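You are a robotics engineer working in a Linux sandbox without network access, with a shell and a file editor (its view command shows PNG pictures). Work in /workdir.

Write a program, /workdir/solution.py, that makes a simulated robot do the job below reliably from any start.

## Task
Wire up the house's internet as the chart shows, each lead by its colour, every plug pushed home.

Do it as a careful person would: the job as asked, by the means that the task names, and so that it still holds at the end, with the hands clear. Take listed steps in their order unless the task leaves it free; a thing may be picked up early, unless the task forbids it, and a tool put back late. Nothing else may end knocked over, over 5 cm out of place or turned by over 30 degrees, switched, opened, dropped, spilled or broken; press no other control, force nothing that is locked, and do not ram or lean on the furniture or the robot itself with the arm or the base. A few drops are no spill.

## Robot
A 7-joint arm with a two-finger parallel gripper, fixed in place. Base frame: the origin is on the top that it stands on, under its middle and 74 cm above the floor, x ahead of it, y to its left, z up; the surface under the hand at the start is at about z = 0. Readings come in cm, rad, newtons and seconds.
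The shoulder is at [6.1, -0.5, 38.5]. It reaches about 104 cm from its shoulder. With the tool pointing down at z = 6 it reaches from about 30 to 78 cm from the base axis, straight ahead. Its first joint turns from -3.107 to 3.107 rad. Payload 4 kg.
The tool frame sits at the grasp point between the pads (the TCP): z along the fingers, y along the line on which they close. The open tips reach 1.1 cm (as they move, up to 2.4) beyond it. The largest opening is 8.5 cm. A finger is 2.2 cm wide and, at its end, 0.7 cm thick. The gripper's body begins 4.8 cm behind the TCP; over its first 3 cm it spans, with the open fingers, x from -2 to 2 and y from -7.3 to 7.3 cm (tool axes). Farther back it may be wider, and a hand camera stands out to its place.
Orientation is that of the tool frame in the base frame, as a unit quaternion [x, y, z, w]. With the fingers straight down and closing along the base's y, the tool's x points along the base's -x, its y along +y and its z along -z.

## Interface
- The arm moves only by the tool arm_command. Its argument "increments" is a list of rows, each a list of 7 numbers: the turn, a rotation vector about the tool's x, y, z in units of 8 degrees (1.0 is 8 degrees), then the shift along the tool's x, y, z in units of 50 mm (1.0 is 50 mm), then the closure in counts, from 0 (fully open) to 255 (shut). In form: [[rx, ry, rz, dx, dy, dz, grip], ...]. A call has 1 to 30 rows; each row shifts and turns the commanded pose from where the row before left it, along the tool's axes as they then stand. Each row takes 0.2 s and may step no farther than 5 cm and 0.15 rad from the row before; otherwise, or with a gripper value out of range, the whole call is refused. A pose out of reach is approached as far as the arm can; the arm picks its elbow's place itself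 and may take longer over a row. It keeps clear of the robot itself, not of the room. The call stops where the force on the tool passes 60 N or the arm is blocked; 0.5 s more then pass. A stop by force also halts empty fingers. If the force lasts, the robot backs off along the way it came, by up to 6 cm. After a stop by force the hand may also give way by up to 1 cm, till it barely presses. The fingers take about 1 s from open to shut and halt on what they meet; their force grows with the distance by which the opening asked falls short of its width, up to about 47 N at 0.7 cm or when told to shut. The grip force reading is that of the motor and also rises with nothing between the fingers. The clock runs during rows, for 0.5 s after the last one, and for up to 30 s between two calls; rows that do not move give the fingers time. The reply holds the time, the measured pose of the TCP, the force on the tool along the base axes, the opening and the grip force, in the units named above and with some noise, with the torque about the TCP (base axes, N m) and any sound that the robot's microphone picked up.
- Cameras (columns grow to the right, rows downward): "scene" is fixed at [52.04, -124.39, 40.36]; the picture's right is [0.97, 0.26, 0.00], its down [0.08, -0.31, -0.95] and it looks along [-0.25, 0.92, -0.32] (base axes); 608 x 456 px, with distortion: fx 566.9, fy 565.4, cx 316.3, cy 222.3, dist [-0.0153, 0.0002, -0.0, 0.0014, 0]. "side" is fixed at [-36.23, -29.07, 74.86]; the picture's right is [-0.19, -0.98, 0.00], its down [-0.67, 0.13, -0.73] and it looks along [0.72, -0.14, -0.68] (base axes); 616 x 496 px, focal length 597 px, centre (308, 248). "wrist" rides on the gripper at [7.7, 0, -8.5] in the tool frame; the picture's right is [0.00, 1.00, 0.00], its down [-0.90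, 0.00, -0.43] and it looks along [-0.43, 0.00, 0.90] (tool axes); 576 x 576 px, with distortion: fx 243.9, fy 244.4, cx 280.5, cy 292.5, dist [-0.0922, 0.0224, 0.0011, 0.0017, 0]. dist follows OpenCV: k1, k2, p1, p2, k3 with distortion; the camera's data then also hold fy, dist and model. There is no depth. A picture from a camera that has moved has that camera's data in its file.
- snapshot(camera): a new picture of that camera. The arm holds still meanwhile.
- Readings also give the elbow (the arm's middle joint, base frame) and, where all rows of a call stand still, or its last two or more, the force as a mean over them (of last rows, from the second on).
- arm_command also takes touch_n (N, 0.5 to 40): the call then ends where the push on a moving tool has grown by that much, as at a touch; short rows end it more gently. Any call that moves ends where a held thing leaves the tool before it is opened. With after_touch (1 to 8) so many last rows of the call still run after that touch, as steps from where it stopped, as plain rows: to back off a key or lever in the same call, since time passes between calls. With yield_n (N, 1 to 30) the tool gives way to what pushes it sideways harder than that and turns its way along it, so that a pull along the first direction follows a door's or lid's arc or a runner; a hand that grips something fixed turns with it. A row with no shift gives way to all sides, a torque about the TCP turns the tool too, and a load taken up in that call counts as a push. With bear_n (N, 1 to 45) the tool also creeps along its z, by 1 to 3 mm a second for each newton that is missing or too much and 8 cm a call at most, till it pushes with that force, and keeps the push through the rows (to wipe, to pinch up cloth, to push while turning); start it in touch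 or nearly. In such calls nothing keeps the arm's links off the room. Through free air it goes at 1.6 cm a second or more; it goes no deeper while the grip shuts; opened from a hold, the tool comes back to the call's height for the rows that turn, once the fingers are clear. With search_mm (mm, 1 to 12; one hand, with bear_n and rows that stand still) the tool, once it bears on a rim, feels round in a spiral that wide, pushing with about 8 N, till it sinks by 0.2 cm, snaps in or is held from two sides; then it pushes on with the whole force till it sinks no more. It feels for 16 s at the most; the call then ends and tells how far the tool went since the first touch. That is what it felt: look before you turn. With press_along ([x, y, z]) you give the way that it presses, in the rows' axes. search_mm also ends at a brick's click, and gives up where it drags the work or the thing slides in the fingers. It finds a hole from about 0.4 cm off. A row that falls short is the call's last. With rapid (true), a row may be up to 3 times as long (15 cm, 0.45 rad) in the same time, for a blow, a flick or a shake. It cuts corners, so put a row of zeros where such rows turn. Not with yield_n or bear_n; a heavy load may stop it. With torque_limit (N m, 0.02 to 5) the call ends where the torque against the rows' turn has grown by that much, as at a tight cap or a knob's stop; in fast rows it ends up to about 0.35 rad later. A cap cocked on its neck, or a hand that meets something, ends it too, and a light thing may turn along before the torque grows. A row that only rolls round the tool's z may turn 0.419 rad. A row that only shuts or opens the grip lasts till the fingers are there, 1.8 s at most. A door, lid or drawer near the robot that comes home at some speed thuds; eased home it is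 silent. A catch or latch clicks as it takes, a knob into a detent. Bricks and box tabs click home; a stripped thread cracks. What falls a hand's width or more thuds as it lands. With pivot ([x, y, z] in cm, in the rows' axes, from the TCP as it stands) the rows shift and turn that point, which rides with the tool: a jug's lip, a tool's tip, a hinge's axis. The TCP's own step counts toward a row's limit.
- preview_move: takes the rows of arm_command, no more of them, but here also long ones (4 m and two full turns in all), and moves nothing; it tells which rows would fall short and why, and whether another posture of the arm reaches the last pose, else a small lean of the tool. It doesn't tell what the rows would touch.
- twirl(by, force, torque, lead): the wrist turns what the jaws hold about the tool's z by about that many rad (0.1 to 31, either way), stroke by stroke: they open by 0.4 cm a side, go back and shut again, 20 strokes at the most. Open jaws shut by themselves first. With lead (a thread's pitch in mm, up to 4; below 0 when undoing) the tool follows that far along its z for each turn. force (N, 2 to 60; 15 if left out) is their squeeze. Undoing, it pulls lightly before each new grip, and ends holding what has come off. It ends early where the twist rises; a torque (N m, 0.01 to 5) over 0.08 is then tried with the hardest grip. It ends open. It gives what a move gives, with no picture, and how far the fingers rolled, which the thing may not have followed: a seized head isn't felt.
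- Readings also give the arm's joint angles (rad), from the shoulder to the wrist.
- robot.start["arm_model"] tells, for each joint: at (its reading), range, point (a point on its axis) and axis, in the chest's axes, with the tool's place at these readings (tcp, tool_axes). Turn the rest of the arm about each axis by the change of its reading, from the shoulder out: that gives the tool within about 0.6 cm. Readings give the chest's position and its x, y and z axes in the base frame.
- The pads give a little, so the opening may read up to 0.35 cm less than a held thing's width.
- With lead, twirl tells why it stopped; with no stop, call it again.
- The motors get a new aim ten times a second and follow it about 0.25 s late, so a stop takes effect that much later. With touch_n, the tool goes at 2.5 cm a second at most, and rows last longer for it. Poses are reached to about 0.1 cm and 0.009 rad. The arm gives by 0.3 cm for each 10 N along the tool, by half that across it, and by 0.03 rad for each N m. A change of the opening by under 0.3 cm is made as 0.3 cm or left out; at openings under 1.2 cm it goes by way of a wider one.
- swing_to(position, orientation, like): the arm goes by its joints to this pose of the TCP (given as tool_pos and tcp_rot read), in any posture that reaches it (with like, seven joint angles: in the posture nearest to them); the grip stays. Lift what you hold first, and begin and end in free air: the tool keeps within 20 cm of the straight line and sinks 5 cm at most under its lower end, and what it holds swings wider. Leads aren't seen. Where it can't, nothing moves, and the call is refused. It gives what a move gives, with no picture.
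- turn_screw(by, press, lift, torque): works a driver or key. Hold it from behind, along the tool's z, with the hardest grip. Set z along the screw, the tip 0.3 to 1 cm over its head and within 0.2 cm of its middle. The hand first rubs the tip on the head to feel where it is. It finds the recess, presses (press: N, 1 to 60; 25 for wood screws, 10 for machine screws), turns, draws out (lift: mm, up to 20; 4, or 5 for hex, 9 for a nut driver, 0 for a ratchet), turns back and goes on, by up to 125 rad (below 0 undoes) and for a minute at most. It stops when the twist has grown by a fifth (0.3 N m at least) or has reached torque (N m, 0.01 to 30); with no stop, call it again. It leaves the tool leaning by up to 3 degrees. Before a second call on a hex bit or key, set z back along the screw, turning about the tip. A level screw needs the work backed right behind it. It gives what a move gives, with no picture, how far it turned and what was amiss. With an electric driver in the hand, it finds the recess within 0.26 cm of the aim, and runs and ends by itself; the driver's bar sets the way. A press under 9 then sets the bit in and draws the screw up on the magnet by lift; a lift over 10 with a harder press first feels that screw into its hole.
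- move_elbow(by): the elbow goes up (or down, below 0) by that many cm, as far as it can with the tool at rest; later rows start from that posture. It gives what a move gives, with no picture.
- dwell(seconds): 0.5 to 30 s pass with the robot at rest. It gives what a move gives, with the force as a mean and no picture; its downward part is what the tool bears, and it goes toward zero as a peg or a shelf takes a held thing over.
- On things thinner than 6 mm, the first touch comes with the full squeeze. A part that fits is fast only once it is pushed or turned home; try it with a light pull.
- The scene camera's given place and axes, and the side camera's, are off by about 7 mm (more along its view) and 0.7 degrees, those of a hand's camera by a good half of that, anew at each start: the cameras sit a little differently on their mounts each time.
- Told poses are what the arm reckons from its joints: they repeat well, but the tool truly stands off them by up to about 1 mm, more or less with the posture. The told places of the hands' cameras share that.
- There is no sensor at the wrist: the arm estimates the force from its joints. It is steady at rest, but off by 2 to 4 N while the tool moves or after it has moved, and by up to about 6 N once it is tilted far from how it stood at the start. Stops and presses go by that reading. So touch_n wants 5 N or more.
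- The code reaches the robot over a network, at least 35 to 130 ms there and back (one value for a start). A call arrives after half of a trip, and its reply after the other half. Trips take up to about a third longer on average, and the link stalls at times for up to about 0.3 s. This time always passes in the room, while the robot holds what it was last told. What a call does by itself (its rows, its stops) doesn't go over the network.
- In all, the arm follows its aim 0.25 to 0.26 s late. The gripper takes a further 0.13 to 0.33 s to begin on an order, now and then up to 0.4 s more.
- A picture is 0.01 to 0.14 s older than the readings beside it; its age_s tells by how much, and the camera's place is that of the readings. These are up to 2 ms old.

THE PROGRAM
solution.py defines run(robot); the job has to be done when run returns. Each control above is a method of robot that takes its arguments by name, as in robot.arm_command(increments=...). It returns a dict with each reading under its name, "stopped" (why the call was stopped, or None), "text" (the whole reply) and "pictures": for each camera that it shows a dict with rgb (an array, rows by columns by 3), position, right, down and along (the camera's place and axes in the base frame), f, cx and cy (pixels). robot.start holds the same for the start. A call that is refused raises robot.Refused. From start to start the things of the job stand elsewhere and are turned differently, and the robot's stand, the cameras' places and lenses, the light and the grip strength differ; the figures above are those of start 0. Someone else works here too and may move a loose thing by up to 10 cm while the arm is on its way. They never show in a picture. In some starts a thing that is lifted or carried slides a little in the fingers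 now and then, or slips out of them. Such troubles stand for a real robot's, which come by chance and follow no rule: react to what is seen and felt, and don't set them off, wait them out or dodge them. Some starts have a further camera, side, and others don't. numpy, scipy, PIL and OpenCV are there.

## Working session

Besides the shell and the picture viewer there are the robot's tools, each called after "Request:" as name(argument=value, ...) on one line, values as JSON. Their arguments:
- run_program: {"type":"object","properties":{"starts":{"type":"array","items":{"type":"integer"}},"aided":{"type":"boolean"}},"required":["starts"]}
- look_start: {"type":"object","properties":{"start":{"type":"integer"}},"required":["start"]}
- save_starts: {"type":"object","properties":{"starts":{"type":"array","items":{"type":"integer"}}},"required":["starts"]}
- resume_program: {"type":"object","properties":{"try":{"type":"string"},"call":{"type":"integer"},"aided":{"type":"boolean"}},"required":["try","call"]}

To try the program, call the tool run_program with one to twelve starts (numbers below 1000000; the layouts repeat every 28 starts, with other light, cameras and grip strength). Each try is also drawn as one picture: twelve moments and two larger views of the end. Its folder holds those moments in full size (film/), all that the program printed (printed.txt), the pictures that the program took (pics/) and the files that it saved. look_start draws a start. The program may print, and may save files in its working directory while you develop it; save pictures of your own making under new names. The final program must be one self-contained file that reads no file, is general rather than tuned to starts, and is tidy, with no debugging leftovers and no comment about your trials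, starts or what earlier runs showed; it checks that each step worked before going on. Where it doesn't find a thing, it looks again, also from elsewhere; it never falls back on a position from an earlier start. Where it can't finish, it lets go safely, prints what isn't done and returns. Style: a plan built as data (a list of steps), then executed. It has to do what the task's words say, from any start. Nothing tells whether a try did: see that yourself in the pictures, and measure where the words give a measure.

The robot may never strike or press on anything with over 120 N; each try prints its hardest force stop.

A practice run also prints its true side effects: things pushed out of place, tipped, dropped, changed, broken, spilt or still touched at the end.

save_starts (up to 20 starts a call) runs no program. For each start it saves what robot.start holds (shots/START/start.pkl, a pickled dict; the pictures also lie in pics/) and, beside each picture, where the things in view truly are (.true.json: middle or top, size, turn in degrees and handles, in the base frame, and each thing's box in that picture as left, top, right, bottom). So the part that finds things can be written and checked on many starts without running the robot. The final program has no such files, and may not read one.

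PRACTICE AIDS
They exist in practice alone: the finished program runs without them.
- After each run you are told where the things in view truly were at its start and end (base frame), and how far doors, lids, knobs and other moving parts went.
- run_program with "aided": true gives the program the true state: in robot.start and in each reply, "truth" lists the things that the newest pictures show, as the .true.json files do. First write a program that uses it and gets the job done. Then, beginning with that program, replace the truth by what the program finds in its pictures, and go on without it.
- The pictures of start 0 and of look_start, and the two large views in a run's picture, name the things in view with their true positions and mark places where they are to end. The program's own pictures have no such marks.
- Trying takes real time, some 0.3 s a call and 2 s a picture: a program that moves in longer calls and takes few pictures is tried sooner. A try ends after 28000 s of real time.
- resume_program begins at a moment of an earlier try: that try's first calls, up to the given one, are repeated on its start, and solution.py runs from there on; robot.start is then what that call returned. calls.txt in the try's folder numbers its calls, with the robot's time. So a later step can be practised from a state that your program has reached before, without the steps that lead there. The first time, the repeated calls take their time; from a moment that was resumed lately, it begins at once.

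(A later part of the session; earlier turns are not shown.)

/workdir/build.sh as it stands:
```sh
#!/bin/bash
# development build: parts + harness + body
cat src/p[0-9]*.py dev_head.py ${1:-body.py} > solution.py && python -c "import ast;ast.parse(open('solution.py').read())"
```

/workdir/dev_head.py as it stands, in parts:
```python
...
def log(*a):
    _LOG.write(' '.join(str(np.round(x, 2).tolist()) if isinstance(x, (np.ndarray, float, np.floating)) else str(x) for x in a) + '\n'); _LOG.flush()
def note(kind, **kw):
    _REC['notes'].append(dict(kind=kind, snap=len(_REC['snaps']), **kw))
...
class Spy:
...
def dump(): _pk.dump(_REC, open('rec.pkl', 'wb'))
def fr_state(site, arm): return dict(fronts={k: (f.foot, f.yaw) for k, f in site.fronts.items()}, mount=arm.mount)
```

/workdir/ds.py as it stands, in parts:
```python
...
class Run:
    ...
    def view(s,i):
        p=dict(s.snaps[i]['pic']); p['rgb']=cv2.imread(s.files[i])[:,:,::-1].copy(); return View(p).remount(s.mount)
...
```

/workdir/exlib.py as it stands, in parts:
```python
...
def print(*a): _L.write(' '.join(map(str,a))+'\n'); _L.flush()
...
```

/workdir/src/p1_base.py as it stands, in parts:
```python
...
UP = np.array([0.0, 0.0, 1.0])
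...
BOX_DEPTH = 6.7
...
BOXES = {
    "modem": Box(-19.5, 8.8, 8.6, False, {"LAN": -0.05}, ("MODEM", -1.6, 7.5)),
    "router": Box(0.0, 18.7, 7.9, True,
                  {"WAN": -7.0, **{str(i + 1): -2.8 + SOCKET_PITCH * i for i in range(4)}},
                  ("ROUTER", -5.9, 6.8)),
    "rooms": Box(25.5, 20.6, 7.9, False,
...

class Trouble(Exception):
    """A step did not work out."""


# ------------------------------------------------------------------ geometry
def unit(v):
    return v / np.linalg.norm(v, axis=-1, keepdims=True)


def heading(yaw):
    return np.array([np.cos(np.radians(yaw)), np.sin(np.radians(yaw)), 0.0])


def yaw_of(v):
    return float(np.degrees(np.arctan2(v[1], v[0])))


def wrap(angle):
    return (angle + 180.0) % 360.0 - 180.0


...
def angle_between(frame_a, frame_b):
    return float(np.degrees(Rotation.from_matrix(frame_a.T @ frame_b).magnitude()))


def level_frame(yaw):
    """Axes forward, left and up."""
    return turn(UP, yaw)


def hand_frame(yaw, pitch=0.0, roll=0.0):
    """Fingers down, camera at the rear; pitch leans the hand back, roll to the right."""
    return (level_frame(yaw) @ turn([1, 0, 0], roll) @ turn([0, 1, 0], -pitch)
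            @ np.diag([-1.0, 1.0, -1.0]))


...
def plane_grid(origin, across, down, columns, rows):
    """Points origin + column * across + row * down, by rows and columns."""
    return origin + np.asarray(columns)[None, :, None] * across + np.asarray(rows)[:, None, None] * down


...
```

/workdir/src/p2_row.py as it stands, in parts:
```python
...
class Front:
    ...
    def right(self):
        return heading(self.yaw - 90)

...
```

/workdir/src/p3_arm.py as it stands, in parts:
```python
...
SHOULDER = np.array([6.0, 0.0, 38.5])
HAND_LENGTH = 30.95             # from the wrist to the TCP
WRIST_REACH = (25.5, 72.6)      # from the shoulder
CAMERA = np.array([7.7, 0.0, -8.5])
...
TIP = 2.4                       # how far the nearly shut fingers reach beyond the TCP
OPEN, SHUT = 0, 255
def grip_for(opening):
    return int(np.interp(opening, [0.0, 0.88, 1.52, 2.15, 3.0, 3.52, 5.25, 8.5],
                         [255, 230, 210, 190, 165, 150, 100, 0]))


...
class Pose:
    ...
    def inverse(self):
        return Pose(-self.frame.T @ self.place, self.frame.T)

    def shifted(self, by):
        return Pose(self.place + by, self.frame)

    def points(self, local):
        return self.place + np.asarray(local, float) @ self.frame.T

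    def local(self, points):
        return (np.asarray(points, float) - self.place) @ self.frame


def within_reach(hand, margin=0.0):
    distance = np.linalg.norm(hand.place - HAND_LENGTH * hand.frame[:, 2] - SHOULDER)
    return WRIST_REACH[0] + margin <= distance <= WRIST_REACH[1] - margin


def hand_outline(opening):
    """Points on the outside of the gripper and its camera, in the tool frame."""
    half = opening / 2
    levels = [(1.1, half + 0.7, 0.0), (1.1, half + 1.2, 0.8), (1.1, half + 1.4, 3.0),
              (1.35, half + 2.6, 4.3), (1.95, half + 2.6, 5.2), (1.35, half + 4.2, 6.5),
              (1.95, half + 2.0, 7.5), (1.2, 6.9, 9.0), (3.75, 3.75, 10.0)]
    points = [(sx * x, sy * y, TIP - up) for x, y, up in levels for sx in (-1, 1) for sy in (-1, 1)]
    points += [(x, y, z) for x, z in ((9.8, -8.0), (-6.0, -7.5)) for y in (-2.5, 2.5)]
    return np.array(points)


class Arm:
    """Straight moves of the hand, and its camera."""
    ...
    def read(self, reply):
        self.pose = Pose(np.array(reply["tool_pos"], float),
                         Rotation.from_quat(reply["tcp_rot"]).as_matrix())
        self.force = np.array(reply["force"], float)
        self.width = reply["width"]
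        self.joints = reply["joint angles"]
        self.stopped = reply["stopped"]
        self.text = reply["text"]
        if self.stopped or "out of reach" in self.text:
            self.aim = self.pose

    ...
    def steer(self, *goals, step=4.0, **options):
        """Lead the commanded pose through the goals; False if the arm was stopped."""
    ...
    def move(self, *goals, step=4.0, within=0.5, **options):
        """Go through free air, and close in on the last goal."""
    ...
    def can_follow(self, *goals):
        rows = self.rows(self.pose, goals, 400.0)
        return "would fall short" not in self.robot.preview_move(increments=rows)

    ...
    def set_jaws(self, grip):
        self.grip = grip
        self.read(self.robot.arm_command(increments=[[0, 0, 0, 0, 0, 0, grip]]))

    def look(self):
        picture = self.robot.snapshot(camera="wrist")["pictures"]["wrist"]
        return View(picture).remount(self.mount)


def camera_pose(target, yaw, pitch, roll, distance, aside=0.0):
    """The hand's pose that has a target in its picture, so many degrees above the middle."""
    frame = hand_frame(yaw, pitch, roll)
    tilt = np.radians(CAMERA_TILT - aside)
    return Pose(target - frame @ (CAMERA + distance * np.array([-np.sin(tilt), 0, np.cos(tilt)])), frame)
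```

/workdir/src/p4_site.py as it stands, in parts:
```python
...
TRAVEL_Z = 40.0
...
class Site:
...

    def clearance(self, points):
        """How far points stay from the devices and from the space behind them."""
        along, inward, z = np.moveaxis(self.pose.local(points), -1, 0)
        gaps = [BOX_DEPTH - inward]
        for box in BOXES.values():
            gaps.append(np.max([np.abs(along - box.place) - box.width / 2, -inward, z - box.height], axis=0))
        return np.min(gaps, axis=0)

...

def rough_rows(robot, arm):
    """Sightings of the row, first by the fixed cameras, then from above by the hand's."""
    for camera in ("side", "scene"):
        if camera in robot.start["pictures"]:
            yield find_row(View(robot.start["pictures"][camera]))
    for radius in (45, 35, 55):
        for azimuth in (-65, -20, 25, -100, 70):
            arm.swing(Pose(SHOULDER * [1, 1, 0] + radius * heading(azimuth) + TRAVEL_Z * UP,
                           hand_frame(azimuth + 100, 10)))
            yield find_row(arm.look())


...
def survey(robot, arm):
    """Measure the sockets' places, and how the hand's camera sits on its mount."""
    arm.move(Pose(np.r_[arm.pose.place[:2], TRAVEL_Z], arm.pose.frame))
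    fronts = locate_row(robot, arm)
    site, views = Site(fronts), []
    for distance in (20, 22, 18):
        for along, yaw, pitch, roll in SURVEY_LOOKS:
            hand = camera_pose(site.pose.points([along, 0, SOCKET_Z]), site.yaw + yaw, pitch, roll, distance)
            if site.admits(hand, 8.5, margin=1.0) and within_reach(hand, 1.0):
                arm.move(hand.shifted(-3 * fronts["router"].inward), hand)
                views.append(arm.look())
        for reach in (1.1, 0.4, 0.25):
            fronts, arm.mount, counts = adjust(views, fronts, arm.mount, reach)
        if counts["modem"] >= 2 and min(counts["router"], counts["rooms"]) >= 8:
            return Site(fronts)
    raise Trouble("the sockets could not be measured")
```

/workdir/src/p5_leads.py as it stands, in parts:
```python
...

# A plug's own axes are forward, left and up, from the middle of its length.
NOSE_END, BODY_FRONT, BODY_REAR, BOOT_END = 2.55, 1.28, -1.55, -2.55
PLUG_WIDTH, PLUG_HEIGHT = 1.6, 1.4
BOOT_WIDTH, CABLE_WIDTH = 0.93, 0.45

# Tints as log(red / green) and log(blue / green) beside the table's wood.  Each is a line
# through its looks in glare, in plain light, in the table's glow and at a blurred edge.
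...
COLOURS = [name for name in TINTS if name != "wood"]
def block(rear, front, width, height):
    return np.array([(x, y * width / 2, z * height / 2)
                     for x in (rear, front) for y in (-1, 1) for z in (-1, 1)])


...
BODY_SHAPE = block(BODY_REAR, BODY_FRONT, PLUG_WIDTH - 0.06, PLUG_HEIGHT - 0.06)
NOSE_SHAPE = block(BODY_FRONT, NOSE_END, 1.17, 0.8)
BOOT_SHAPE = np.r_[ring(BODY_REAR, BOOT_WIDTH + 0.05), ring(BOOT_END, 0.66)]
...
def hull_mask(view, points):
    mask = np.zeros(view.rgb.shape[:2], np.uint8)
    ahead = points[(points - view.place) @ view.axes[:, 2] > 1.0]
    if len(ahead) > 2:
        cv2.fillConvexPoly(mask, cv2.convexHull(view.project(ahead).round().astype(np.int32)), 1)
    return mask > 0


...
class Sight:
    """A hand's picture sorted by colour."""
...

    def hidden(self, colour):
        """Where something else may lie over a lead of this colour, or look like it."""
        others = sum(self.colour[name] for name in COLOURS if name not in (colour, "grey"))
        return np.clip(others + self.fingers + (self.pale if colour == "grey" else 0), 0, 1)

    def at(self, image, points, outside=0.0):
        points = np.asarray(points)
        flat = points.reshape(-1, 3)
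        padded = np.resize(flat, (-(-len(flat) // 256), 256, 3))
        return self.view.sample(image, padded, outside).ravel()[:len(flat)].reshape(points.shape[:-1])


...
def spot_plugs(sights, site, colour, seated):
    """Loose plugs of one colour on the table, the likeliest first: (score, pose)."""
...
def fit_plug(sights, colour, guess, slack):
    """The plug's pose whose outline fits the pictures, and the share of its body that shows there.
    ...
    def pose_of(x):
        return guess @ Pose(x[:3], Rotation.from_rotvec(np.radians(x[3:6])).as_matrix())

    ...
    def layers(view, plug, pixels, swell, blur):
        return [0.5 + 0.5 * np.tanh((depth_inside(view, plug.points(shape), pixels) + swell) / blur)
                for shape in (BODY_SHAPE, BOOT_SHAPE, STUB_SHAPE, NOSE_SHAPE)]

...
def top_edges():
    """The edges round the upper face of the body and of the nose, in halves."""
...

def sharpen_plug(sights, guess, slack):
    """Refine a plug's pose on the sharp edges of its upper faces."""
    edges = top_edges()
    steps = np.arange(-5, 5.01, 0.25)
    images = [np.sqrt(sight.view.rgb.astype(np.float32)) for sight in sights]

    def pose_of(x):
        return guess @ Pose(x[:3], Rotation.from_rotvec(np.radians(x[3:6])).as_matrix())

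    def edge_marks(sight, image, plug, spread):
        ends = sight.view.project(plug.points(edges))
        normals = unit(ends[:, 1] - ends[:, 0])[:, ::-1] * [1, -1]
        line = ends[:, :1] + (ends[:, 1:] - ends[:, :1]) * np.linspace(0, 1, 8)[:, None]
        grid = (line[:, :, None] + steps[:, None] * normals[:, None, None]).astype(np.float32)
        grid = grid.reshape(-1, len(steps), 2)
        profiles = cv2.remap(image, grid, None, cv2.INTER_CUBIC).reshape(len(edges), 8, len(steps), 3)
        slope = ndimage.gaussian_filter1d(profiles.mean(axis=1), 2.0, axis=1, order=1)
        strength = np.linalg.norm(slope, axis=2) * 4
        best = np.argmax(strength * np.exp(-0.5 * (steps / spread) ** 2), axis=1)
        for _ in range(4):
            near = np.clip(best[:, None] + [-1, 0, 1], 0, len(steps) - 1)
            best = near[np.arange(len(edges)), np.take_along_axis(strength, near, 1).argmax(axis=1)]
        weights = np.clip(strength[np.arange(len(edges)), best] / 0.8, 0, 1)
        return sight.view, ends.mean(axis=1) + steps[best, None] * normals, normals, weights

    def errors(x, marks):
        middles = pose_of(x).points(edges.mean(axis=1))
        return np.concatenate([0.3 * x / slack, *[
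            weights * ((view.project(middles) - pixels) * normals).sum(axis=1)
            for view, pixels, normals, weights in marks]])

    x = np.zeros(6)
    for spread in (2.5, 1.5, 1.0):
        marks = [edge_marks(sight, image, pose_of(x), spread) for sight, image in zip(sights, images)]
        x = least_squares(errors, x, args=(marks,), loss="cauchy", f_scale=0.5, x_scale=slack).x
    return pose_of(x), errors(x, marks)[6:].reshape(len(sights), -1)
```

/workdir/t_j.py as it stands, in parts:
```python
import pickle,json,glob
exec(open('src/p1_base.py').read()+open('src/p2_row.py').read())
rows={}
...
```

```bash
cd /workdir; python - <<'E'
s=open('src/p4_site.py').read()
a=s.index('    def clearance(self'); b=s.index('def rough_rows')
s=s[:a]+'''    def seat(self, socket):
        """The pose of a plug that is home in this socket."""
        front = self.fronts[socket[0]]
        return Pose(front.socket(socket[1]) - BODY_FRONT * front.inward, level_frame(front.yaw))

    def clearance(self, points):
        """How far points stay from the devices and from the chart that leans back behind them."""
        along, inward, z = np.moveaxis(self.pose.local(points), -1, 0)
        gaps = [BOX_DEPTH + 0.2 * z - inward]
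        for box in BOXES.values():
            gaps.append(np.max([np.abs(along - box.place) - box.width / 2, -inward, z - box.height], axis=0))
        return np.min(gaps, axis=0)

    def admits(self, hand, opening, margin=0.15, floor=-0.08):
        """Whether the arm reaches this pose with the hand clear of the equipment and above a floor."""
        outline = hand.points(hand_outline(opening))
        return (within_reach(hand) and self.pose.local(wrist_of(hand))[1] < 4.0
                and -88 < wrap(yaw_of(-hand.frame[:, 0]) - self.yaw) < 110
                and self.clearance(outline).min() > margin and outline[:, 2].min() > floor)


'''+s[b:]
open('src/p4_site.py','w').write(s)
s=open('src/p3_arm.py').read()
a=s.index('def within_reach'); b=s.index('def hand_outline')
s=s[:a]+'''def wrist_of(hand):
    return hand.place - HAND_LENGTH * hand.frame[:, 2]


def within_reach(hand, margin=0.0):
    return WRIST_REACH[0] + margin <= np.linalg.norm(wrist_of(hand) - SHOULDER) <= WRIST_REACH[1] - margin


def drawn_in(hand):
    """The nearest pose at the same height that the arm reaches."""
    arm = wrist_of(hand) - SHOULDER
    least, most = np.sqrt(np.maximum(np.square(WRIST_REACH) - arm[2] ** 2, 0))
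    spread = np.hypot(*arm[:2])
    return hand.shifted(arm * [1, 1, 0] * (np.clip(spread, least + 0.01, most - 0.01) / spread - 1))


def between(start, goal, spacing=6.0):
    """Poses along the straight way to a goal, the goal included."""
    swing = Rotation.from_matrix(start.frame.T @ goal.frame).as_rotvec()
    count = int(max(np.linalg.norm(goal.place - start.place), 25 * np.linalg.norm(swing)) / spacing) + 1
    return [Pose(start.place + (goal.place - start.place) * share,
                 start.frame @ Rotation.from_rotvec(swing * share).as_matrix())
            for share in np.arange(1, count + 1) / count]


'''+s[b:]
s=s.replace("WRIST_REACH = (25.5, 72.6)","WRIST_REACH = (25.5, 73.0)")
s=s.replace('''    def points(self, local):''','''    def at_height(self, z):
        return self.shifted((z - self.place[2]) * UP)

    def points(self, local):''')
s=s.replace("np.array(reply[\"force\"], float)","np.array(reply[\"force\"], float)")
open('src/p3_arm.py','w').write(s)
s=open('src/p4_site.py').read()
s=s.replace("arm.move(Pose(np.r_[arm.pose.place[:2], TRAVEL_Z], arm.pose.frame))","arm.move(arm.pose.at_height(TRAVEL_Z))")
open('src/p4_site.py','w').write(s)

s=open('src/p5_leads.py').read()
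a=s.index("# A plug's own axes"); b=s.index('# Tints as')
blk=s[a:b]; s=s[:a]+s[b:]
s=s.replace("""        weights = np.clip(strength[np.arange(len(edges)), best] / 0.8, 0, 1)
""","""        weights = np.clip(strength[np.arange(len(edges)), best] / 0.8, 0, 1)
        weights *= 1 - sight.at(covered, plug.points(edges.mean(axis=1)), 1.0)
""").replace("def edge_marks(sight, image, plug, spread):","def edge_marks(sight, image, covered, plug, spread):")
s=s.replace("""    images = [np.sqrt(sight.view.rgb.astype(np.float32)) for sight in sights]
""","""    layers = [(sight, np.sqrt(sight.view.rgb.astype(np.float32)), sight.others(colour)) for sight in sights]
""").replace("[edge_marks(sight, image, pose_of(x), spread) for sight, image in zip(sights, images)]","[edge_marks(*layer, pose_of(x), spread) for layer in layers]").replace("def sharpen_plug(sights, guess, slack):","def sharpen_plug(sights, colour, guess, slack):")
s=s.replace('''    def hidden(self, colour):
        """Where something else may lie over a lead of this colour, or look like it."""
        others = sum(self.colour[name] for name in COLOURS if name not in (colour, "grey"))
        return np.clip(others + self.fingers + (self.pale if colour == "grey" else 0), 0, 1)
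''','''    def others(self, colour):
        """Where the other bright leads show."""
        return np.clip(sum(self.colour[name] for name in COLOURS if name not in (colour, "grey")), 0, 1)

    def hidden(self, colour):
        """Where something else may lie over a lead of this colour, or look like it."""
        return np.clip(self.others(colour) + self.fingers + (self.pale if colour == "grey" else 0), 0, 1)
''')
s=s.replace("    edges = top_edges()\n","    edges, slack = top_edges(), np.asarray(slack, float)\n")
open('src/p5_leads.py','w').write(s)
s=open('src/p1_base.py').read()
s=s.replace("\n\n\nclass Trouble","\n\n"+blk.rstrip()+"\n\n\nclass Trouble")
open('src/p1_base.py','w').write(s)
E
cat > src/p6_grips.py <<'E'
# ------------------------------------------------------------------ choosing a grip

@dataclass(frozen=True, eq=False)
class Grip:
    """A way to hold a plug: the hand's pose in the plug's axes, and the jaws' widths."""
    part: str
    hand: Pose
    width: float
    opening: float
    cost: float
    inserts: bool


def make_grip(part, width, opening, forward, tip_z, pitch=0.0, roll=0.0, yaw=0.0, cost=0.0, inserts=False):
    """A grip with the fingertips so far forward and, with the plug lying flat, so high."""
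    frame = hand_frame(yaw, pitch, roll)
    droop = 1.1 * abs(frame[2, 0]) + (opening / 2 + 0.7) * abs(frame[2, 1])
    rise = max(tip_z, droop + (0.12 if roll == 0 else -0.04)) - PLUG_HEIGHT / 2
    tips = np.array([forward, -rise * np.tan(np.radians(roll)) * np.cos(np.radians(yaw)), rise])
    return Grip(part, Pose(tips - TIP * frame[:, 2], frame), width, opening, cost, inserts)


def all_grips():
    grips = []
    for opening, tight in ((2.7, 0.0), (2.1, 0.1)):
        for pitch in (10, 20, 30, 38):
            for tip_z, high in ((0.4, 0.0), (0.58 + 1.1 * np.sin(np.radians(min(pitch, 20))), 0.05)):
                grips.append(make_grip("body", PLUG_WIDTH, opening, -0.45 + pitch / 150, tip_z, pitch,
                                       cost=tight + high + ((pitch - 10) / 40) ** 2, inserts=True))
    for roll in (0, 8, -8, 14, -14, 18, -18, -21, -23, -25):
        grips.append(make_grip("boot", BOOT_WIDTH, 1.9 if abs(roll) < 10 else 1.45, -2.75, 0.4, roll=roll,
                               cost=0.4 + (roll / 35) ** 2, inserts=True))
    for yaw in (0, 180):
        for pitch in (0, 25, -20):
            lean = abs(pitch) / 100
            grips += [make_grip("body", PLUG_WIDTH, 2.2, forward, 0.7, pitch, yaw=yaw, cost=lean)
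                      for forward in (-1.4, -0.3, 1.0)]
            grips.append(make_grip("nose", 1.17, 1.8, 2.5, 0.55, pitch, yaw=yaw, cost=0.3 + lean))
            grips.append(make_grip("boot", BOOT_WIDTH, 1.6, -2.8, 0.3, pitch, yaw=yaw, cost=0.2 + lean))
        grips += [make_grip("boot", BOOT_WIDTH, 1.45, -2.75, 0.4, roll=roll, yaw=yaw, cost=0.5)
                  for roll in (-25, -15, 15, 25)]
        grips.append(make_grip("cable", CABLE_WIDTH, 1.8, -4.2, 0.1, yaw=yaw, cost=0.5))
    return grips


GRIPS = all_grips()


class Clutter:
    """What close pictures from several sides show of cables and plugs round one plug."""

    def __init__(self, sights, colour, plug):
        self.layers = []
        for sight in sights:
            own = np.any([hull_mask(sight.view, plug.points(shape)) for shape in
                          (BODY_SHAPE, BOOT_SHAPE, NOSE_SHAPE, block(-5.6, BOOT_END, 0.8, 0.8))], axis=0)
            own = ndimage.binary_dilation(own, iterations=3).astype(np.float32)
            shown = [sight.colour[name] * (1 - own if name in (colour, "grey") else 1) for name in COLOURS]
            self.layers.append((sight, shown, np.clip(sum(shown) + own + sight.fingers + sight.pale, 0, 1)))
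        self.plug = plug

    def fill(self, points):
        """How surely each point lies in something: no picture sees past it, and two agree on its colour."""
        closed = np.min([sight.at(blocked, points, 1.0) for sight, _, blocked in self.layers], axis=0)
        votes = np.sum([[sight.at(image, points) for image in shown] for sight, shown, _ in self.layers], axis=0)
        return np.clip(2 * closed - 0.7, 0, 1) * np.clip(votes.max(axis=0) - 0.8, 0, 1)

    def against(self, grip):
        """About how many cables are in the way of the fingers."""
        across = np.arange(0.1, grip.opening / 2 + 0.9, 0.2)
        x, y, up = np.meshgrid(np.linspace(-1.1, 1.1, 6), np.r_[-across, across], np.arange(0.3, 5.0, 0.25))
        points = (self.plug @ grip.hand).points(np.stack([x, y, TIP - up], -1).reshape(-1, 3))
        _, left, above = self.plug.local(points).T
        beside = np.abs(left) > grip.width / 2
        weights = np.where(above > PLUG_HEIGHT / 2 + 0.3, 0.5, beside)
        return float(weights @ self.fill(points)) / 25


E
cat > src/p7_job.py <<'E'
# ------------------------------------------------------------------ doing the work

CARRY_Z = 7.0                   # of a carried plug: above the plugs and cables in place
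CLEAR_Z = 15.0                  # of the TCP: above the devices
SNAG_FORCE = 12.0
PUSH_LIMIT = 52.0
ATTEMPTS = 9
OVERVIEW_STATIONS = (-24, -11, 2, 15, 28, 40)
# Directions from a plug to the camera, in the site's axes.
CLOSE_DIRECTIONS = [(0.45, -0.55, 1.0), (0.0, 0.0, 1.0), (-0.45, -0.55, 1.0)]


class Electrician:
    """Finds plugs, takes them up and pushes them home."""

    def __init__(self, robot):
        self.robot = robot
        self.arm = Arm(robot)
        self.site = None
        self.seated = {}        # socket: colour
        self.held = None        # the plug's pose in the tool frame
        self.last_seen = {}     # colour: place along the row
        self.overviews = []
        self.tried = []

    # -- moving and looking

    def route(self, goal, floor):
        """Poses that lead to a goal, straight if that is clear and else over the top."""
        start = self.arm.pose
        direct = [drawn_in(pose) for pose in between(start, goal, 3.0)]
        if all(self.site.admits(pose, self.arm.width, 0.1, floor) for pose in direct):
            return [drawn_in(pose) for pose in between(start, goal, 12.0)]
        up, over = (pose.at_height(max(pose.place[2], CLEAR_Z)) for pose in (start, goal))
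        return [drawn_in(pose) for pose in (up, *between(up, over, 12.0), goal)]

    def travel(self, goal):
        self.arm.move(*self.route(goal, 5.0))

    def sight(self):
        return Sight(self.arm.look(), self.arm.pose, self.arm.width, self.site)

    def sight_from(self, poses):
        """A picture from the first of these poses that the arm can get to, or None."""
        poses = [pose for pose in poses if self.site.admits(pose, 3.0, 0.8, 5.5) and within_reach(pose, 0.8)]
        for pose in poses[:6]:
            if self.arm.can_follow(*self.route(pose, 5.0)):
                self.travel(pose)
                return self.sight()
        return None

    def overview(self, along, inward=-13.0):
        target = self.site.pose.points([along, inward, 0])
        return self.sight_from(camera_pose(target, self.site.yaw + yaw, 3, roll, 35, 14)
                               for roll in (0, -15, 15, -30, -40) for yaw in (0, -25))

    def close_sights(self, place):
        """Pictures of a place from the left, from above and from the right."""
        poses = [camera_pose(place, self.site.yaw + yaw, pitch, roll, distance, aside)
                 for distance in (19, 22) for yaw in (0, -30, 30, -60) for pitch in (5, 20, 35)
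                 for roll in (0, -12, 12, -25, 25, -40) for aside in (5, 18, 30)]
        cameras = np.array([pose.points(CAMERA) for pose in poses]) - place
        effort = (np.linalg.norm(cameras, axis=1)
                  + [angle_between(pose.frame, hand_frame(self.site.yaw, 5)) / 8 for pose in poses])
        sights = []
        for direction in unit(np.array(CLOSE_DIRECTIONS)) @ self.site.pose.frame.T:
            cost = effort + np.degrees(np.arccos(np.clip(unit(cameras) @ direction, -1, 1)))
            for sight in sights:
                cost += 200 * (unit(cameras) @ unit(sight.view.place - place) > np.cos(np.radians(20)))
            sights += filter(None, [self.sight_from(poses[i] for i in np.argsort(cost) if cost[i] < 150)])
        return sights

    # -- finding plugs

    def spot(self, colour, count):
        """The loose plugs of a colour, roughly; it looks from more places till it has them all."""
        stations = sorted(OVERVIEW_STATIONS, key=lambda along: abs(along - self.last_seen.get(colour, 0)))
        seated = [self.site.seat(socket) for socket in self.seated]
        self.overviews, found = [], []
        for along, inward in [(along, inward) for inward in (-13, -26) for along in stations]:
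            self.overviews += filter(None, [self.overview(along, inward)])
            if len(self.overviews) >= 2:
                found = spot_plugs(self.overviews, self.site, colour, seated)
                if sum(score > 0.7 for score, _ in found) >= count:
                    return [plug for _, plug in found[:count]]
                if len(self.overviews) >= 5 and sum(score > 0.62 for score, _ in found) >= count:
                    break
        if not found:
            raise Trouble(f"no loose {colour} plug is to be seen")
        return [plug for _, plug in found[:count]]

    def examine(self, colour, rough):
        """A plug's exact pose, and the clutter round it."""
        sights = self.close_sights(rough.place)
        if len(sights) < 2:
            raise Trouble(f"the {colour} plug cannot be seen from near")
        slack = (2.0, 2.0, 1.0, 25, 15, 30)
        plug, share = fit_plug(sights, colour, rough, slack)
        if share < 0.75:
            others = [rough @ Pose(np.zeros(3), level_frame(180)), rough.shifted(1.5 * UP)]
            plug, share = max([(plug, share), *(fit_plug(sights, colour, guess, slack) for guess in others)],
                              key=lambda fit: fit[1])
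        if share < 0.6:
            raise Trouble(f"the {colour} plug is not where it was seen")
        plug, misses = sharpen_plug(sights, colour, plug, (0.4, 0.4, 0.4, 12, 6, 4))
        yaw, pitch, roll = Rotation.from_matrix(plug.frame).as_euler("ZYX", degrees=True)
        note("examine", colour=colour, place=plug.place, frame=plug.frame, n=len(sights))  # DEV
        log("  plug", self.site.pose.local(plug.place), np.array([wrap(yaw - self.site.yaw), pitch, roll]), "q", share, "res", np.median(np.abs(misses)), len(sights), vs_truth(self, colour, plug))  # DEV
        if plug.place[2] < PLUG_HEIGHT / 2 + 0.12 and abs(pitch) < 2.5 and abs(roll) < 7:
            plug = Pose(np.r_[plug.place[:2], PLUG_HEIGHT / 2], level_frame(yaw))
        return plug, Clutter(sights, colour, plug)

    # -- taking a plug

    def fits_socket(self, grip, socket):
        seat = self.site.seat(socket)
        return grip.inserts and all(self.site.admits(plug @ grip.hand, grip.width + 0.6) for plug in
                                    (seat, seat.shifted(3.5 * UP - 2.0 * seat.frame[:, 0])))

    def choose_grip(self, plug, clutter, socket):
        """The best grip on a plug as it lies, and whether it serves to push the plug in."""
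        options = []
        for grip in GRIPS:
            if self.site.admits(plug @ grip.hand, grip.opening):
                in_way, serves = clutter.against(grip), self.fits_socket(grip, socket)
                cost = grip.cost + 2.5 * in_way + (0 if serves else 1.6)
                cost += sum(0.6 if earlier is grip else 0.15 * (earlier.part == grip.part) for earlier in self.tried)
                options.append((cost, grip, serves, in_way))
        for cost, grip, serves, in_way in sorted(options, key=lambda option: option[0])[:12]:
            hand = plug @ grip.hand
            way = self.route(hand.shifted(-5.5 * hand.frame[:, 2]), 5.0) + [hand]
            if serves:
                way += self.carry_route(hand, self.site.seat(socket) @ grip.hand)
            if self.arm.can_follow(*way):
                log("  grip", GRIPS.index(grip), grip.part, "serves" if serves else "SHIFT", "cost", cost, "in way", in_way)  # DEV
                return grip, serves
        raise Trouble("the plug lies out of the hand's reach")

    def take(self, colour, plug, grip):
        """Close the fingers on a plug; whether they hold it as meant."""
        arm, hand = self.arm, plug @ grip.hand
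        arm.grip = grip_for(grip.opening)
        self.tried.append(grip)
        self.travel(drawn_in(hand.shifted(-5.5 * hand.frame[:, 2])))
        arm.move(drawn_in(hand.shifted(-5.5 * hand.frame[:, 2])), within=0.08)
        found, share = fit_plug([self.sight()], colour, plug, (1.0, 1.0, 0.01, 1, 1, 10))
        if share < 0.5 or np.linalg.norm(found.place - plug.place) > 0.6:
            raise Trouble(f"the {colour} plug has been moved")
        arm.aim = arm.pose
        if not arm.steer(hand, step=0.5, touch_n=10) and np.linalg.norm(arm.pose.place - hand.place) > 0.25:
            raise Trouble("the fingers met something on their way down")
        arm.set_jaws(SHUT)
        if arm.width < 0.2:
            raise Trouble("the fingers closed on nothing")
        self.held = grip.hand.inverse() if grip.part == "body" else arm.pose.inverse() @ plug
        log("  took", arm.width, "err", plug.local(arm.pose.place) - grip.hand.place, "F", arm.force)  # DEV
        return abs(arm.width - grip.width) < 0.1

    def carry_route(self, start, goal):
        """Up, back from the devices, across, and forward to above a goal."""
        lift = start.place[2] + CARRY_Z - PLUG_HEIGHT / 2
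        inward = self.site.pose.frame[:, 1]

        def backed(hand):
            return hand.at_height(lift).shifted(-max(0.0, self.site.pose.local(hand.place)[1] + 7.0) * inward)

        over = goal.at_height(lift).shifted(-2.0 * inward)
        return [drawn_in(pose) for pose in (backed(start), *between(backed(start), backed(over), 8.0), over)]

    def carry(self, *goals, within=0.5):
        width = self.arm.width
        self.arm.move(*goals, step=1.5, within=within, touch_n=SNAG_FORCE)
        if self.arm.width < width - 0.3:
            raise Trouble("the plug slipped out of the fingers")

    def let_go(self):
        """Open the fingers a little and draw them off."""
        arm = self.arm
        arm.steer(arm.pose, step=1.0)
        arm.set_jaws(grip_for(max(arm.width + 0.7, 1.6)))
        self.held = None
        away = arm.pose.shifted(-2.5 * arm.pose.frame[:, 2])
        arm.move(drawn_in(away), drawn_in(away.at_height(max(away.place[2], 11.0))), step=1.5, within=1.0)

    # -- moving a plug to a better place

    def free_spot(self, colour, plug, grip, socket):
        """A pose on the table, near a plug, with nothing round it and in easy reach."""
        site = self.site
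        anchors = [site.seat(other).place for other, name in self.seated.items() if name == colour]
        patch = plane_grid(0, heading(0), heading(90), np.arange(-4, 2.6, 0.4), np.arange(-2.6, 2.7, 0.4))
        along, inward, _ = site.pose.local(plug.place)
        spots = [Pose(site.pose.points([along + step, depth, PLUG_HEIGHT / 2]), level_frame(site.yaw + yaw))
                 for step in np.arange(-24, 24.1, 1.5) for depth in np.arange(-21, -5.4, 1.5) for yaw in (-25, 0, 25)]
        points = np.array([spot.points(patch.reshape(-1, 3)) for spot in spots])
        busy = np.max([np.min([sight.at(np.clip(sight.others(colour) + sight.colour["grey"] * (colour != "grey")
                                                + sight.fingers, 0, 1), points + z * UP, 1.0)
                               for sight in self.overviews], axis=0) for z in (-0.4, 0.3, 1.0, 1.7, 2.4)], axis=0)
        costs = [12 * share + 0.05 * np.linalg.norm(spot.place - plug.place) + angle_between(spot.frame, plug.frame) / 200
                 + 0.01 * np.linalg.norm(spot.place - site.seat(socket).place)
                 + sum(0.2 * max(0, np.linalg.norm(spot.place - anchor) - 24) for anchor in anchors)
                 for share, spot in zip(busy.mean(axis=1), spots)]
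        final = [other for other in GRIPS if self.fits_socket(other, socket)]
        for i in np.argsort(costs):
            if (site.admits(spots[i] @ grip.hand, grip.opening, 0.5) and within_reach(spots[i] @ grip.hand, 1.0)
                    and any(site.admits(spots[i] @ other.hand, other.opening, 0.5)
                            and within_reach(spots[i] @ other.hand, 2.0) for other in final)):
                log("  spot", site.pose.local(spots[i].place), wrap(yaw_of(spots[i].frame[:, 0]) - site.yaw), "busy", busy[i].mean())  # DEV
                return spots[i]
        raise Trouble("there is no free place for the plug")

    def lower(self, hand):
        """Let a held plug down till it rests, and let go."""
        self.arm.aim = self.arm.pose
        self.arm.steer(drawn_in(hand.shifted(0.1 * UP)), step=0.5, touch_n=7)
        self.let_go()

    def shift(self, colour, plug, grip, socket):
        goal = self.free_spot(colour, plug, grip, socket) @ grip.hand
        self.carry(*self.carry_route(self.arm.pose, goal.shifted(2.0 * self.site.pose.frame[:, 1])))
        self.lower(goal)

    def recover(self):
        """After trouble: put down what is held, and lift the hand clear."""
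        arm = self.arm
        arm.steer(arm.pose, step=1.0)
        if self.held is not None and arm.width > 0.2:
            plug = arm.pose @ self.held
            back = -max(0.0, self.site.pose.local(plug.place)[1] + 6.5) * self.site.pose.frame[:, 1]
            arm.steer(drawn_in(arm.pose.shifted(back)), step=0.5, touch_n=30)
            self.lower(arm.pose.shifted((PLUG_HEIGHT / 2 - plug.place[2]) * UP))
        else:
            self.let_go()

    # -- pushing a plug home

    def push(self, touch, inward):
        """Push straight on, step by step; whether the plug went home."""
        arm = self.arm
        while True:
            arm.steer(arm.aim.shifted(0.6 * inward), step=0.2)
            depth, force = (arm.pose.place - touch.place) @ inward, -arm.force @ inward
            log("   push", (arm.pose.place - touch.place) @ self.site.pose.frame, arm.force @ self.site.pose.frame, arm.width)  # DEV
            if "snap" in arm.text:
                return True
            if depth > 2.4 or (force > 18 and depth < 0.55):
                return False
            if arm.stopped or force > PUSH_LIMIT:
                return depth > 1.25

    def feel_in(self, touch, inward):
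        """Feel round for the socket's mouth; whether the plug went home."""
        arm = self.arm
        arm.steer(arm.pose.shifted(-0.5 * inward), step=0.5)
        arm.read(self.robot.arm_command(increments=[[0, 0, 0, 0, 0, 0, SHUT]] * 3, bear_n=20, search_mm=4,
                                        press_along=(inward @ arm.pose.frame).tolist()))
        arm.aim = arm.pose
        log("   felt", (arm.pose.place - touch.place) @ self.site.pose.frame)  # DEV
        return "snap" in arm.text or ((arm.pose.place - touch.place) @ inward > 0.45 and self.push(touch, inward))

    def insert(self, colour, socket):
        arm, seat = self.arm, self.site.seat(socket)
        inward = seat.frame[:, 0]
        dev_held(self, colour, "grasp")  # DEV
        home = seat @ self.held.inverse()
        self.carry(*self.carry_route(arm.pose, home), within=0.1)
        dev_held(self, colour, "over")  # DEV
        touch = home.shifted((BODY_FRONT - NOSE_END) * inward)
        self.carry(touch.shifted(-0.6 * inward), within=0.04)
        dev_held(self, colour, "front")  # DEV
        arm.steer(touch.shifted(0.4 * inward), step=0.2)
        if not (self.push(touch, inward) or self.feel_in(touch, inward)):
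            raise Trouble(f"the {colour} plug does not go in")
        self.seated[socket] = colour
        self.let_go()

    # -- the steps of the plan

    def survey(self):
        self.site = survey(self.robot, self.arm)
        note("site", **fr_state(self.site, self.arm))  # DEV
        self.arm.grip = grip_for(2.7)
        sights = list(filter(None, (self.overview(along) for along in (28, 6, -16))))
        for colour in COLOURS:
            places = [plug.place for _, plug in spot_plugs(sights, self.site, colour, [])[:2]]
            if places:
                self.last_seen[colour] = self.site.pose.local(np.mean(places, axis=0))[0]

    def pick_end(self, plugs, sockets):
        """Which loose plug goes to which socket next: uncrossed, and the longer way first."""
        def along(pose):
            return self.site.pose.local(pose.place)[0]

        pairs = zip(sorted(plugs, key=along), sorted(sockets, key=lambda socket: along(self.site.seat(socket))))
        return sorted(pairs, key=lambda pair: -abs(along(pair[0]) - along(self.site.seat(pair[1]))))

    def connect_one(self, colour, sockets, failures):
        ends = self.pick_end(self.spot(colour, len(sockets)), sockets)
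        rough, socket = ends[failures // 2 % len(ends)]
        log(colour, socket, "t", self.robot.last["t"], "snap", len(_REC["snaps"]))  # DEV
        self.last_seen[colour] = self.site.pose.local(rough.place)[0]
        plug, clutter = self.examine(colour, rough)
        grip, serves = self.choose_grip(plug, clutter, socket)
        if self.take(colour, plug, grip) and serves:
            self.insert(colour, socket)
        else:
            self.shift(colour, plug, grip, socket)

    def connect(self, colour, *sockets):
        """Plug a lead into both of its sockets."""
        failures = 0
        while failures < ATTEMPTS:
            empty = [socket for socket in sockets if socket not in self.seated]
            if not empty:
                return
            try:
                self.connect_one(colour, empty, failures)
            except Trouble as trouble:
                print(f"{colour} lead: {trouble}")
                log("  TROUBLE", trouble)  # DEV
                self.recover()
            if all(socket not in self.seated for socket in empty):
                failures += 1
            else:
                failures, self.tried = 0, []
                self.last_seen[colour] = np.mean([self.site.pose.local(self.site.seat(s).place)[0] for s in sockets]
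                                                 + [self.last_seen[colour]])


E
cat >> dev_head.py <<'E'
def vs_truth(job, colour, plug):
    ts = [t for t in (job.robot.truth or []) if t['name'] == colour + ' plug']
    if not ts: return ''
    t = min(ts, key=lambda t: np.linalg.norm(t['centre'] - plug.place))
    return 'TRUE d=%s yaw%+.0f tilt%d z%s' % (np.round(plug.local(t['centre']), 2).tolist(), (t['yaw'] + 90 - yaw_of(plug.frame[:, 0]) + 90) % 180 - 90, t['tilt'], t['foot_top_z'])
def dev_held(job, colour, tag):
    job.arm.look(); p = job.arm.pose @ job.held
    note('held', colour=colour, tag=tag, place=p.place, frame=p.frame)
    log('   held', tag, vs_truth(job, colour, p))

E
cat > body.py <<'E'
WIRING = [("grey", ("router", "4"), ("rooms", "106")), ("blue", ("router", "1"), ("rooms", "102")),
          ("red", ("router", "3"), ("rooms", "101")), ("green", ("router", "2"), ("rooms", "104")),
          ("yellow", ("modem", "LAN"), ("router", "WAN"))]
def run(robot):
    robot = Spy(robot)
    job = Electrician(robot)
    try:
        job.survey()
        for w in WIRING: job.connect(*w)
        job.overview(5)
    except Trouble as e:
        log('FATAL', e)
    except Exception:
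        import traceback; log(traceback.format_exc())
    log('END seated', len(job.seated), 't', robot.last['t'], 'snaps', len(_REC['snaps']))
    dump()
E
./build.sh
```

```text
(no output)
```

Request:
run_program(starts=[0,12], aided=true)

```text
start 0: the program ran to its end; ended at 728 s after 569 calls; force stops 0; side effects: none; picture: runs/013_start0/film.png
truly, at the start (base frame, cm): yellow lead middle [18.8, -32.9, 0.4]; yellow plug middle [24.4, -21.6, 0.7], turned -43.0 degrees; yellow plug middle [30.0, -27.3, 0.7], turned -45.0 degrees; blue lead middle [41.8, -57.8, 0.4]; blue plug middle [41.3, -45.6, 0.7], turned -12.0 degrees; blue plug middle [49.2, -47.3, 0.7], turned -12.0 degrees; green lead middle [13.0, -29.9, 0.5]; green plug middle [20.3, -19.6, 0.7], turned -54.0 degrees; green plug middle [25.0, -26.1, 0.7], turned -53.0 degrees; red lead middle [45.7, -69.9, 0.4]; red plug middle [47.8, -57.5, 0.7], turned -28.0 degrees; red plug middle [54.9, -61.3, 0.7], turned -28.0 degrees; grey lead middle [28.3, -40.7, 0.4]; grey plug middle [34.8, -29.9, 0.7], turned -50.0 degrees; grey plug middle [40.0, -36.0, 0.7], turned -50.0 degrees; wiring chart middle [61.5, -17.1, 13.3], turned -52.0 degrees
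truly, at the end (base frame, cm): yellow lead middle [18.1, -25.0, 1.4]; yellow plug middle [22.1, -12.6, 3.4], turned -45.0 degrees; yellow plug middle [30.9, -21.4, 3.5], turned -46.0 degrees; blue lead middle [34.7, -39.7, 2.1]; blue plug middle [33.9, -24.4, 3.5], turned -45.0 degrees; blue plug middle [50.4, -40.9, 3.4], turned -46.0 degrees; green lead middle [38.6, -43.2, 2.4]; green plug middle [36.2, -26.7, 3.4], turned -45.0 degrees; green plug middle [55.0, -45.5, 3.4], turned -47.0 degrees; red lead middle [35.2, -42.1, 1.8]; red plug middle [38.6, -29.1, 3.4], turned -45.0 degrees; red plug middle [48.0, -38.5, 3.4], turned -46.0 degrees; grey lead middle [42.9, -47.3, 1.7]; grey plug middle [40.9, -31.4, 3.4], turned -44.0 degrees; grey plug middle [59.7, -50.2, 3.4], turned -47.0 degrees; wiring chart middle [61.5, -17.1, 13.3], turned -52.0 degrees
yellow lead: the yellow plug cannot be seen from near
yellow lead: the yellow plug does not go in

start 12: the program ran to its end; ended at 1229 s after 1051 calls; force stops 0; side effects: none; picture: runs/013_start12/film.png
truly, at the start (base frame, cm): yellow lead middle [43.9, -31.8, 0.5]; yellow plug middle [37.2, -20.9, 0.7], turned 16.0 degrees; yellow plug middle [44.8, -19.5, 0.7], turned 15.0 degrees; blue lead middle [64.3, -26.2, 0.4]; blue plug middle [56.1, -16.6, 0.7], turned 22.0 degrees; blue plug middle [63.6, -13.6, 0.7], turned 22.0 degrees; green lead middle [17.0, -30.2, 0.4]; green plug middle [15.8, -17.7, 0.7], turned -13.0 degrees; green plug middle [23.6, -19.4, 0.7], turned -13.0 degrees; red lead middle [75.3, -26.8, 0.4]; red plug middle [68.5, -16.2, 0.7], turned 14.0 degrees; red plug middle [76.3, -14.2, 0.7], turned 14.0 degrees; grey lead middle [45.7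, -24.3, 0.4]; grey plug middle [40.4, -12.7, 0.7], turned 6.0 degrees; grey plug middle [48.5, -12.1, 0.7], turned 7.0 degrees; wiring chart middle [52.8, 18.7, 13.3], turned 3.0 degrees
truly, at the end (base frame, cm): yellow lead middle [32.0, -16.8, 2.3]; yellow plug middle [19.5, -8.3, 3.4], turned 1.0 degrees; yellow plug middle [33.6, -8.7, 2.0], turned 17.0 degrees; blue lead middle [45.6, -17.9, 1.8]; blue plug middle [36.2, -8.3, 3.4], turned -1.0 degrees; blue plug middle [59.5, -8.3, 3.4], turned -2.0 degrees; green lead middle [52.5, -18.5, 2.3]; green plug middle [39.6, -8.8, 3.4], turned 4.0 degrees; green plug middle [66.1, -8.3, 3.4], turned -2.0 degrees; red lead middle [53.0, -16.4, 2.8]; red plug middle [42.8, -8.3, 3.4], turned 2.0 degrees; red plug middle [51.9, -4.7, 1.0], turned 35.0 degrees; grey lead middle [56.7, -15.4, 3.7]; grey plug middle [46.2, -8.3, 3.4], turned 2.0 degrees; grey plug middle [72.7, -8.3, 3.4], turned -2.0 degrees; wiring chart middle [53.2, 17.8, 13.3], turned 3.0 degrees
red lead: the fingers met something on their way down
red lead: the arm was stopped on its way: stopped in row 21: the force on the tool changed by as much as was asked; the commanded pose now lies on the row's line, as far along as the tool got
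red lead: the red plug does not go in
red lead: the plug lies out of the hand's reach
red lead: the fingers met something on their way down
red lead: the fingers met something on their way down
red lead: the fingers met something on their way down
red lead: the fingers met something on their way down
red lead: the fingers met something on their way down
red lead: the fingers met something on their way down
red lead: the fingers met something on their way down
green lead: the arm was stopped on its way: stopped in row 1: the arm was blocked (forearm on something outside); the commanded pose is now the measured one
yellow lead: the arm was stopped on its way: stopped in row 7: the force on the tool changed by as much as was asked; the commanded pose now lies on the row's line, as far along as the tool got
yellow lead: the fingers met something on their way down
yellow lead: the plug lies out of the hand's reach
yellow lead: the plug lies out of the hand's reach
yellow lead: the plug lies out of the hand's reach
yellow lead: the plug lies out of the hand's reach
yellow lead: the plug lies out of the hand's reach
yellow lead: the plug lies out of the hand's reach
yellow lead: the plug lies out of the hand's reach
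yellow lead: the plug lies out of the hand's reach
yellow lead: the plug lies out of the hand's reach
```

```bash
cd /workdir; grep -v "push\|held over" runs/013_start0/log.txt | cut -c1-150 | head -90; tail -5 runs/013_start12/log.txt | cut -c1-200
```

```text
grey ('rooms', '106') t 44.4 snap 15
  plug [9.73, -5.23, 0.67] [-4.95, 0.44, 1.0] q 0.84 res 0.27 3 TRUE d=[0.1, 0.0, 0.05] yaw-0 tilt90 z[0.0, 1.4]
  grip 18 boot serves cost 0.45 in way 0.0
  took 0.88 err [-0.04, -0.03, -0.01] F [-1.3, 2.4, 0.8]
   held grasp TRUE d=[0.1, 0.0, 0.0] yaw+1 tilt90 z[0.0, 1.4]
   held front TRUE d=[0.03, -0.03, -0.04] yaw+1 tilt90 z[2.7, 4.1]
    [66 arm_command t=86]  ['heard: snap']
grey ('router', '4') t 95.2 snap 24
  plug [11.82, -6.89, 0.69] [43.67, 0.85, -0.56] q 0.91 res 0.35 3 TRUE d=[0.12, 0.02, 0.03] yaw+1 tilt90 z[0.0, 1.4]
  grip 0 body serves cost 0.0 in way 0.0
  took 1.6 err [0.05, -0.01, -0.04] F [-0.1, 2.7, -0.6]
   held grasp TRUE d=[0.08, -0.06, 0.05] yaw-0 tilt90 z[0.0, 1.4]
   held front TRUE d=[0.13, -0.06, 0.01] yaw-0 tilt90 z[2.8, 4.3]
    [105 arm_command t=132]  ['heard: snap']
blue ('router', '1') t 140.6 snap 33
  plug [17.51, -11.02, 0.72] [32.26, 0.58, -1.66] q 0.91 res 0.24 3 TRUE d=[0.05, 0.04, -0.0] yaw+1 tilt90 z[0.0, 1.4]
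  grip 0 body serves cost 0.0 in way 0.0
  took 1.6 err [-0.02, -0.02, -0.04] F [-1.2, 1.8, 1.5]
   held grasp TRUE d=[0.09, -0.03, 0.04] yaw-0 tilt90 z[0.0, 1.4]
   held front TRUE d=[0.1, -0.03, -0.43] yaw+0 tilt95 z[2.0, 3.9]
    [146 arm_command t=185]  ['heard: snap']
blue ('rooms', '102') t 194.7 snap 42
  plug [23.65, -2.38, 0.7] [-36.08, 0.12, 1.4] q 0.92 res 0.34 3 TRUE d=[0.02, -0.01, 0.02] yaw+0 tilt90 z[0.0, 1.4]
  grip 10 body serves cost 0.16 in way 0.0
  took 1.6 err [-0.01, 0.03, 0.03] F [0.1, 0.8, 0.4]
   held grasp TRUE d=[0.02, -0.05, -0.03] yaw-0 tilt90 z[0.0, 1.4]
   held front TRUE d=[-0.01, -0.0, -0.11] yaw+0 tilt90 z[2.7, 4.1]
    [185 arm_command t=234]  ['heard: snap']
red ('router', '3') t 241.8 snap 51
  plug [30.51, -14.9, 0.76] [14.73, 2.59, -1.94] q 0.93 res 0.26 3 TRUE d=[0.09, 0.03, -0.04] yaw+2 tilt90 z[0.0, 1.4]
  grip 0 body serves cost 0.0 in way 0.0
  took 1.6 err [0.06, 0.03, -0.07] F [-1.8, 0.8, 0.0]
   held grasp TRUE d=[0.02, -0.0, 0.04] yaw+0 tilt90 z[0.0, 1.5]
   held front TRUE d=[0.03, -0.01, 0.06] yaw+0 tilt93 z[2.7, 4.3]
    [221 arm_command t=285]  ['heard: snap']
red ('rooms', '101') t 293.6 snap 60
  plug [28.46, -12.76, 0.68] [-60.15, 0.48, 7.47] q 0.92 res 0.4 3 TRUE d=[-0.05, 0.02, 0.03] yaw-1 tilt90 z[0.0, 1.4]
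  grip 17 boot serves cost 3.02 in way 1.03
  took 1.32 err [0.07, -0.04, 0.11] F [-2.5, 0.8, 1.4]
  spot [23.96, -9.0, 0.7] -25.0 busy 0.0
red ('rooms', '101') t 326.5 snap 66
  plug [24.21, -9.44, 0.77] [-41.47, 3.01, 1.46] q 0.93 res 0.29 3 TRUE d=[0.01, -0.02, 0.05] yaw-1 tilt87 z[-0.1, 1.6]
  grip 0 body serves cost 0.0 in way 0.0
  took 1.6 err [0.03, -0.04, 0.02] F [-1.3, 2.5, 1.9]
   held grasp TRUE d=[-0.03, -0.06, 0.03] yaw-0 tilt87 z[-0.1, 1.6]
   held front TRUE d=[0.0, -0.03, -0.04] yaw+0 tilt90 z[2.8, 4.2]
    [283 arm_command t=360]  ['heard: snap']
green ('rooms', '104') t 369.7 snap 75
  plug [-7.86, -8.78, 0.7] [-8.39, 0.37, -0.36] q 0.9 res 0.29 3 TRUE d=[0.06, 0.01, 0.02] yaw+0 tilt90 z[0.0, 1.4]
  grip 4 body serves cost 0.6 in way 0.14
  took 1.6 err [0.02, 0.08, -0.07] F [-1.8, 0.4, 0.3]
   held grasp TRUE d=[0.03, -0.08, 0.07] yaw+0 tilt90 z[0.0, 1.4]
   held front TRUE d=[0.01, -0.08, 0.06] yaw+0 tilt95 z[2.6, 4.4]
    [324 arm_command t=420]  ['heard: snap']
green ('router', '2') t 429.7 snap 84
  plug [-5.92, -9.89, 1.12] [69.68, 8.63, -19.35] q 0.91 res 0.24 3 TRUE d=[-0.02, -0.04, -0.02] yaw+3 tilt82 z[-0.2, 2.4]
  grip 28 body SHIFT cost 1.6 in way 0.0
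  took 1.6 err [0.09, 0.01, -0.02] F [-0.8, 0.9, 0.5]
  spot [12.08, -6.0, 0.7] 25.0 busy 0.0
green ('router', '2') t 472.2 snap 90
  plug [12.14, -6.04, 0.93] [23.71, 10.39, -2.32] q 0.91 res 0.25 3 TRUE d=[0.06, -0.03, 0.0] yaw+0 tilt80 z[-0.2, 2.1]
  grip 0 body serves cost 0.15 in way 0.0
  took 1.6 err [0.05, 0.04, 0.0] F [1.0, 1.8, 0.5]
   held grasp TRUE d=[-0.01, -0.07, 0.1] yaw+0 tilt80 z[-0.2, 2.1]
   held front TRUE d=[0.02, -0.06, 0.07] yaw+0 tilt90 z[2.8, 4.2]
    [389 arm_command t=510]  ['heard: snap']
yellow ('router', 'WAN') t 530.8 snap 103
  TROUBLE the yellow plug cannot be seen from near
yellow ('modem', 'LAN') t 540.6 snap 106
  plug [-2.99, -6.67, 0.72] [-22.76, 0.29, -0.54] q 0.71 res 0.17 3 TRUE d=[0.09, -0.04, 0.0] yaw-0 tilt90 z[0.0, 1.4]
  grip 19 boot serves cost 0.83 in way 0.11
  took 0.88 err [0.0, 0.01, 0.02] F [-0.1, 1.1, -0.4]
   held grasp TRUE d=[0.09, -0.04, -0.0] yaw+1 tilt90 z[0.0, 1.4]
   held front TRUE d=[-0.26, 0.35, -1.21] yaw+13 tilt46 z[0.0, 4.6]
    [454 arm_command t=593] stopped in row 3: it sank and bears again, or is held from two sides; the commanded pose i ['the tool went since the first
   felt [0.15, 3.3, 1.21]
  TROUBLE the yellow plug does not go in
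    [458 arm_command t=600] stopped in row 3: the force on the tool changed by as much as was asked; the commanded pos ["stopped in row 3: the force o
yellow ('modem', 'LAN') t 608.3 snap 115
  plug [-21.42, -4.31, 0.82] [14.61, 5.14, 0.13] q 0.9 res 0.23 3 TRUE d=[0.11, -0.0, 0.01] yaw+0 tilt85 z[-0.1, 1.8]
  grip 6 body serves cost 0.49 in way 0.0
  took 1.6 err [0.01, -0.03, -0.0] F [-3.9, 2.4, -0.2]
   held grasp TRUE d=[0.02, -0.03, 0.0] yaw+0 tilt85 z[-0.1, 1.7]
   held front TRUE d=[0.03, -0.03, 0.05] yaw-0 tilt91 z[2.7, 4.2]
    [498 arm_command t=642]  ['heard: snap']
yellow ('router', 'WAN') t 650.4 snap 124
  plug [-1.48, -5.24, 0.66] [-31.12, -0.01, 2.2] q 0.83 res 0.23 3 TRUE d=[0.03, 0.05, 0.06] yaw-1 tilt90 z[0.0, 1.4]
  grip 35 boot SHIFT cost 2.05 in way 0.0
  took 0.4 err [0.02, -0.07, -0.03] F [-1.7, 1.5, 0.4]
  spot [-5.98, -6.0, 0.7] -25.0 busy 0.0
    [1046 arm_command t=1224]  ['hardest press of base, trunk or arm so far: 54 N', 'stops so far: 3']
    [1047 arm_command t=1225]  ['hardest press of base, trunk or arm so far: 54 N', 'stops so far: 3']
    [1048 arm_command t=1226]  ['hardest press of base, trunk or arm so far: 54 N', 'stops so far: 3']
    [1050 arm_command t=1229]  ['hardest press of base, trunk or arm so far: 54 N', 'stops so far: 3']
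END seated 8 t 1228.9 snaps 234
```

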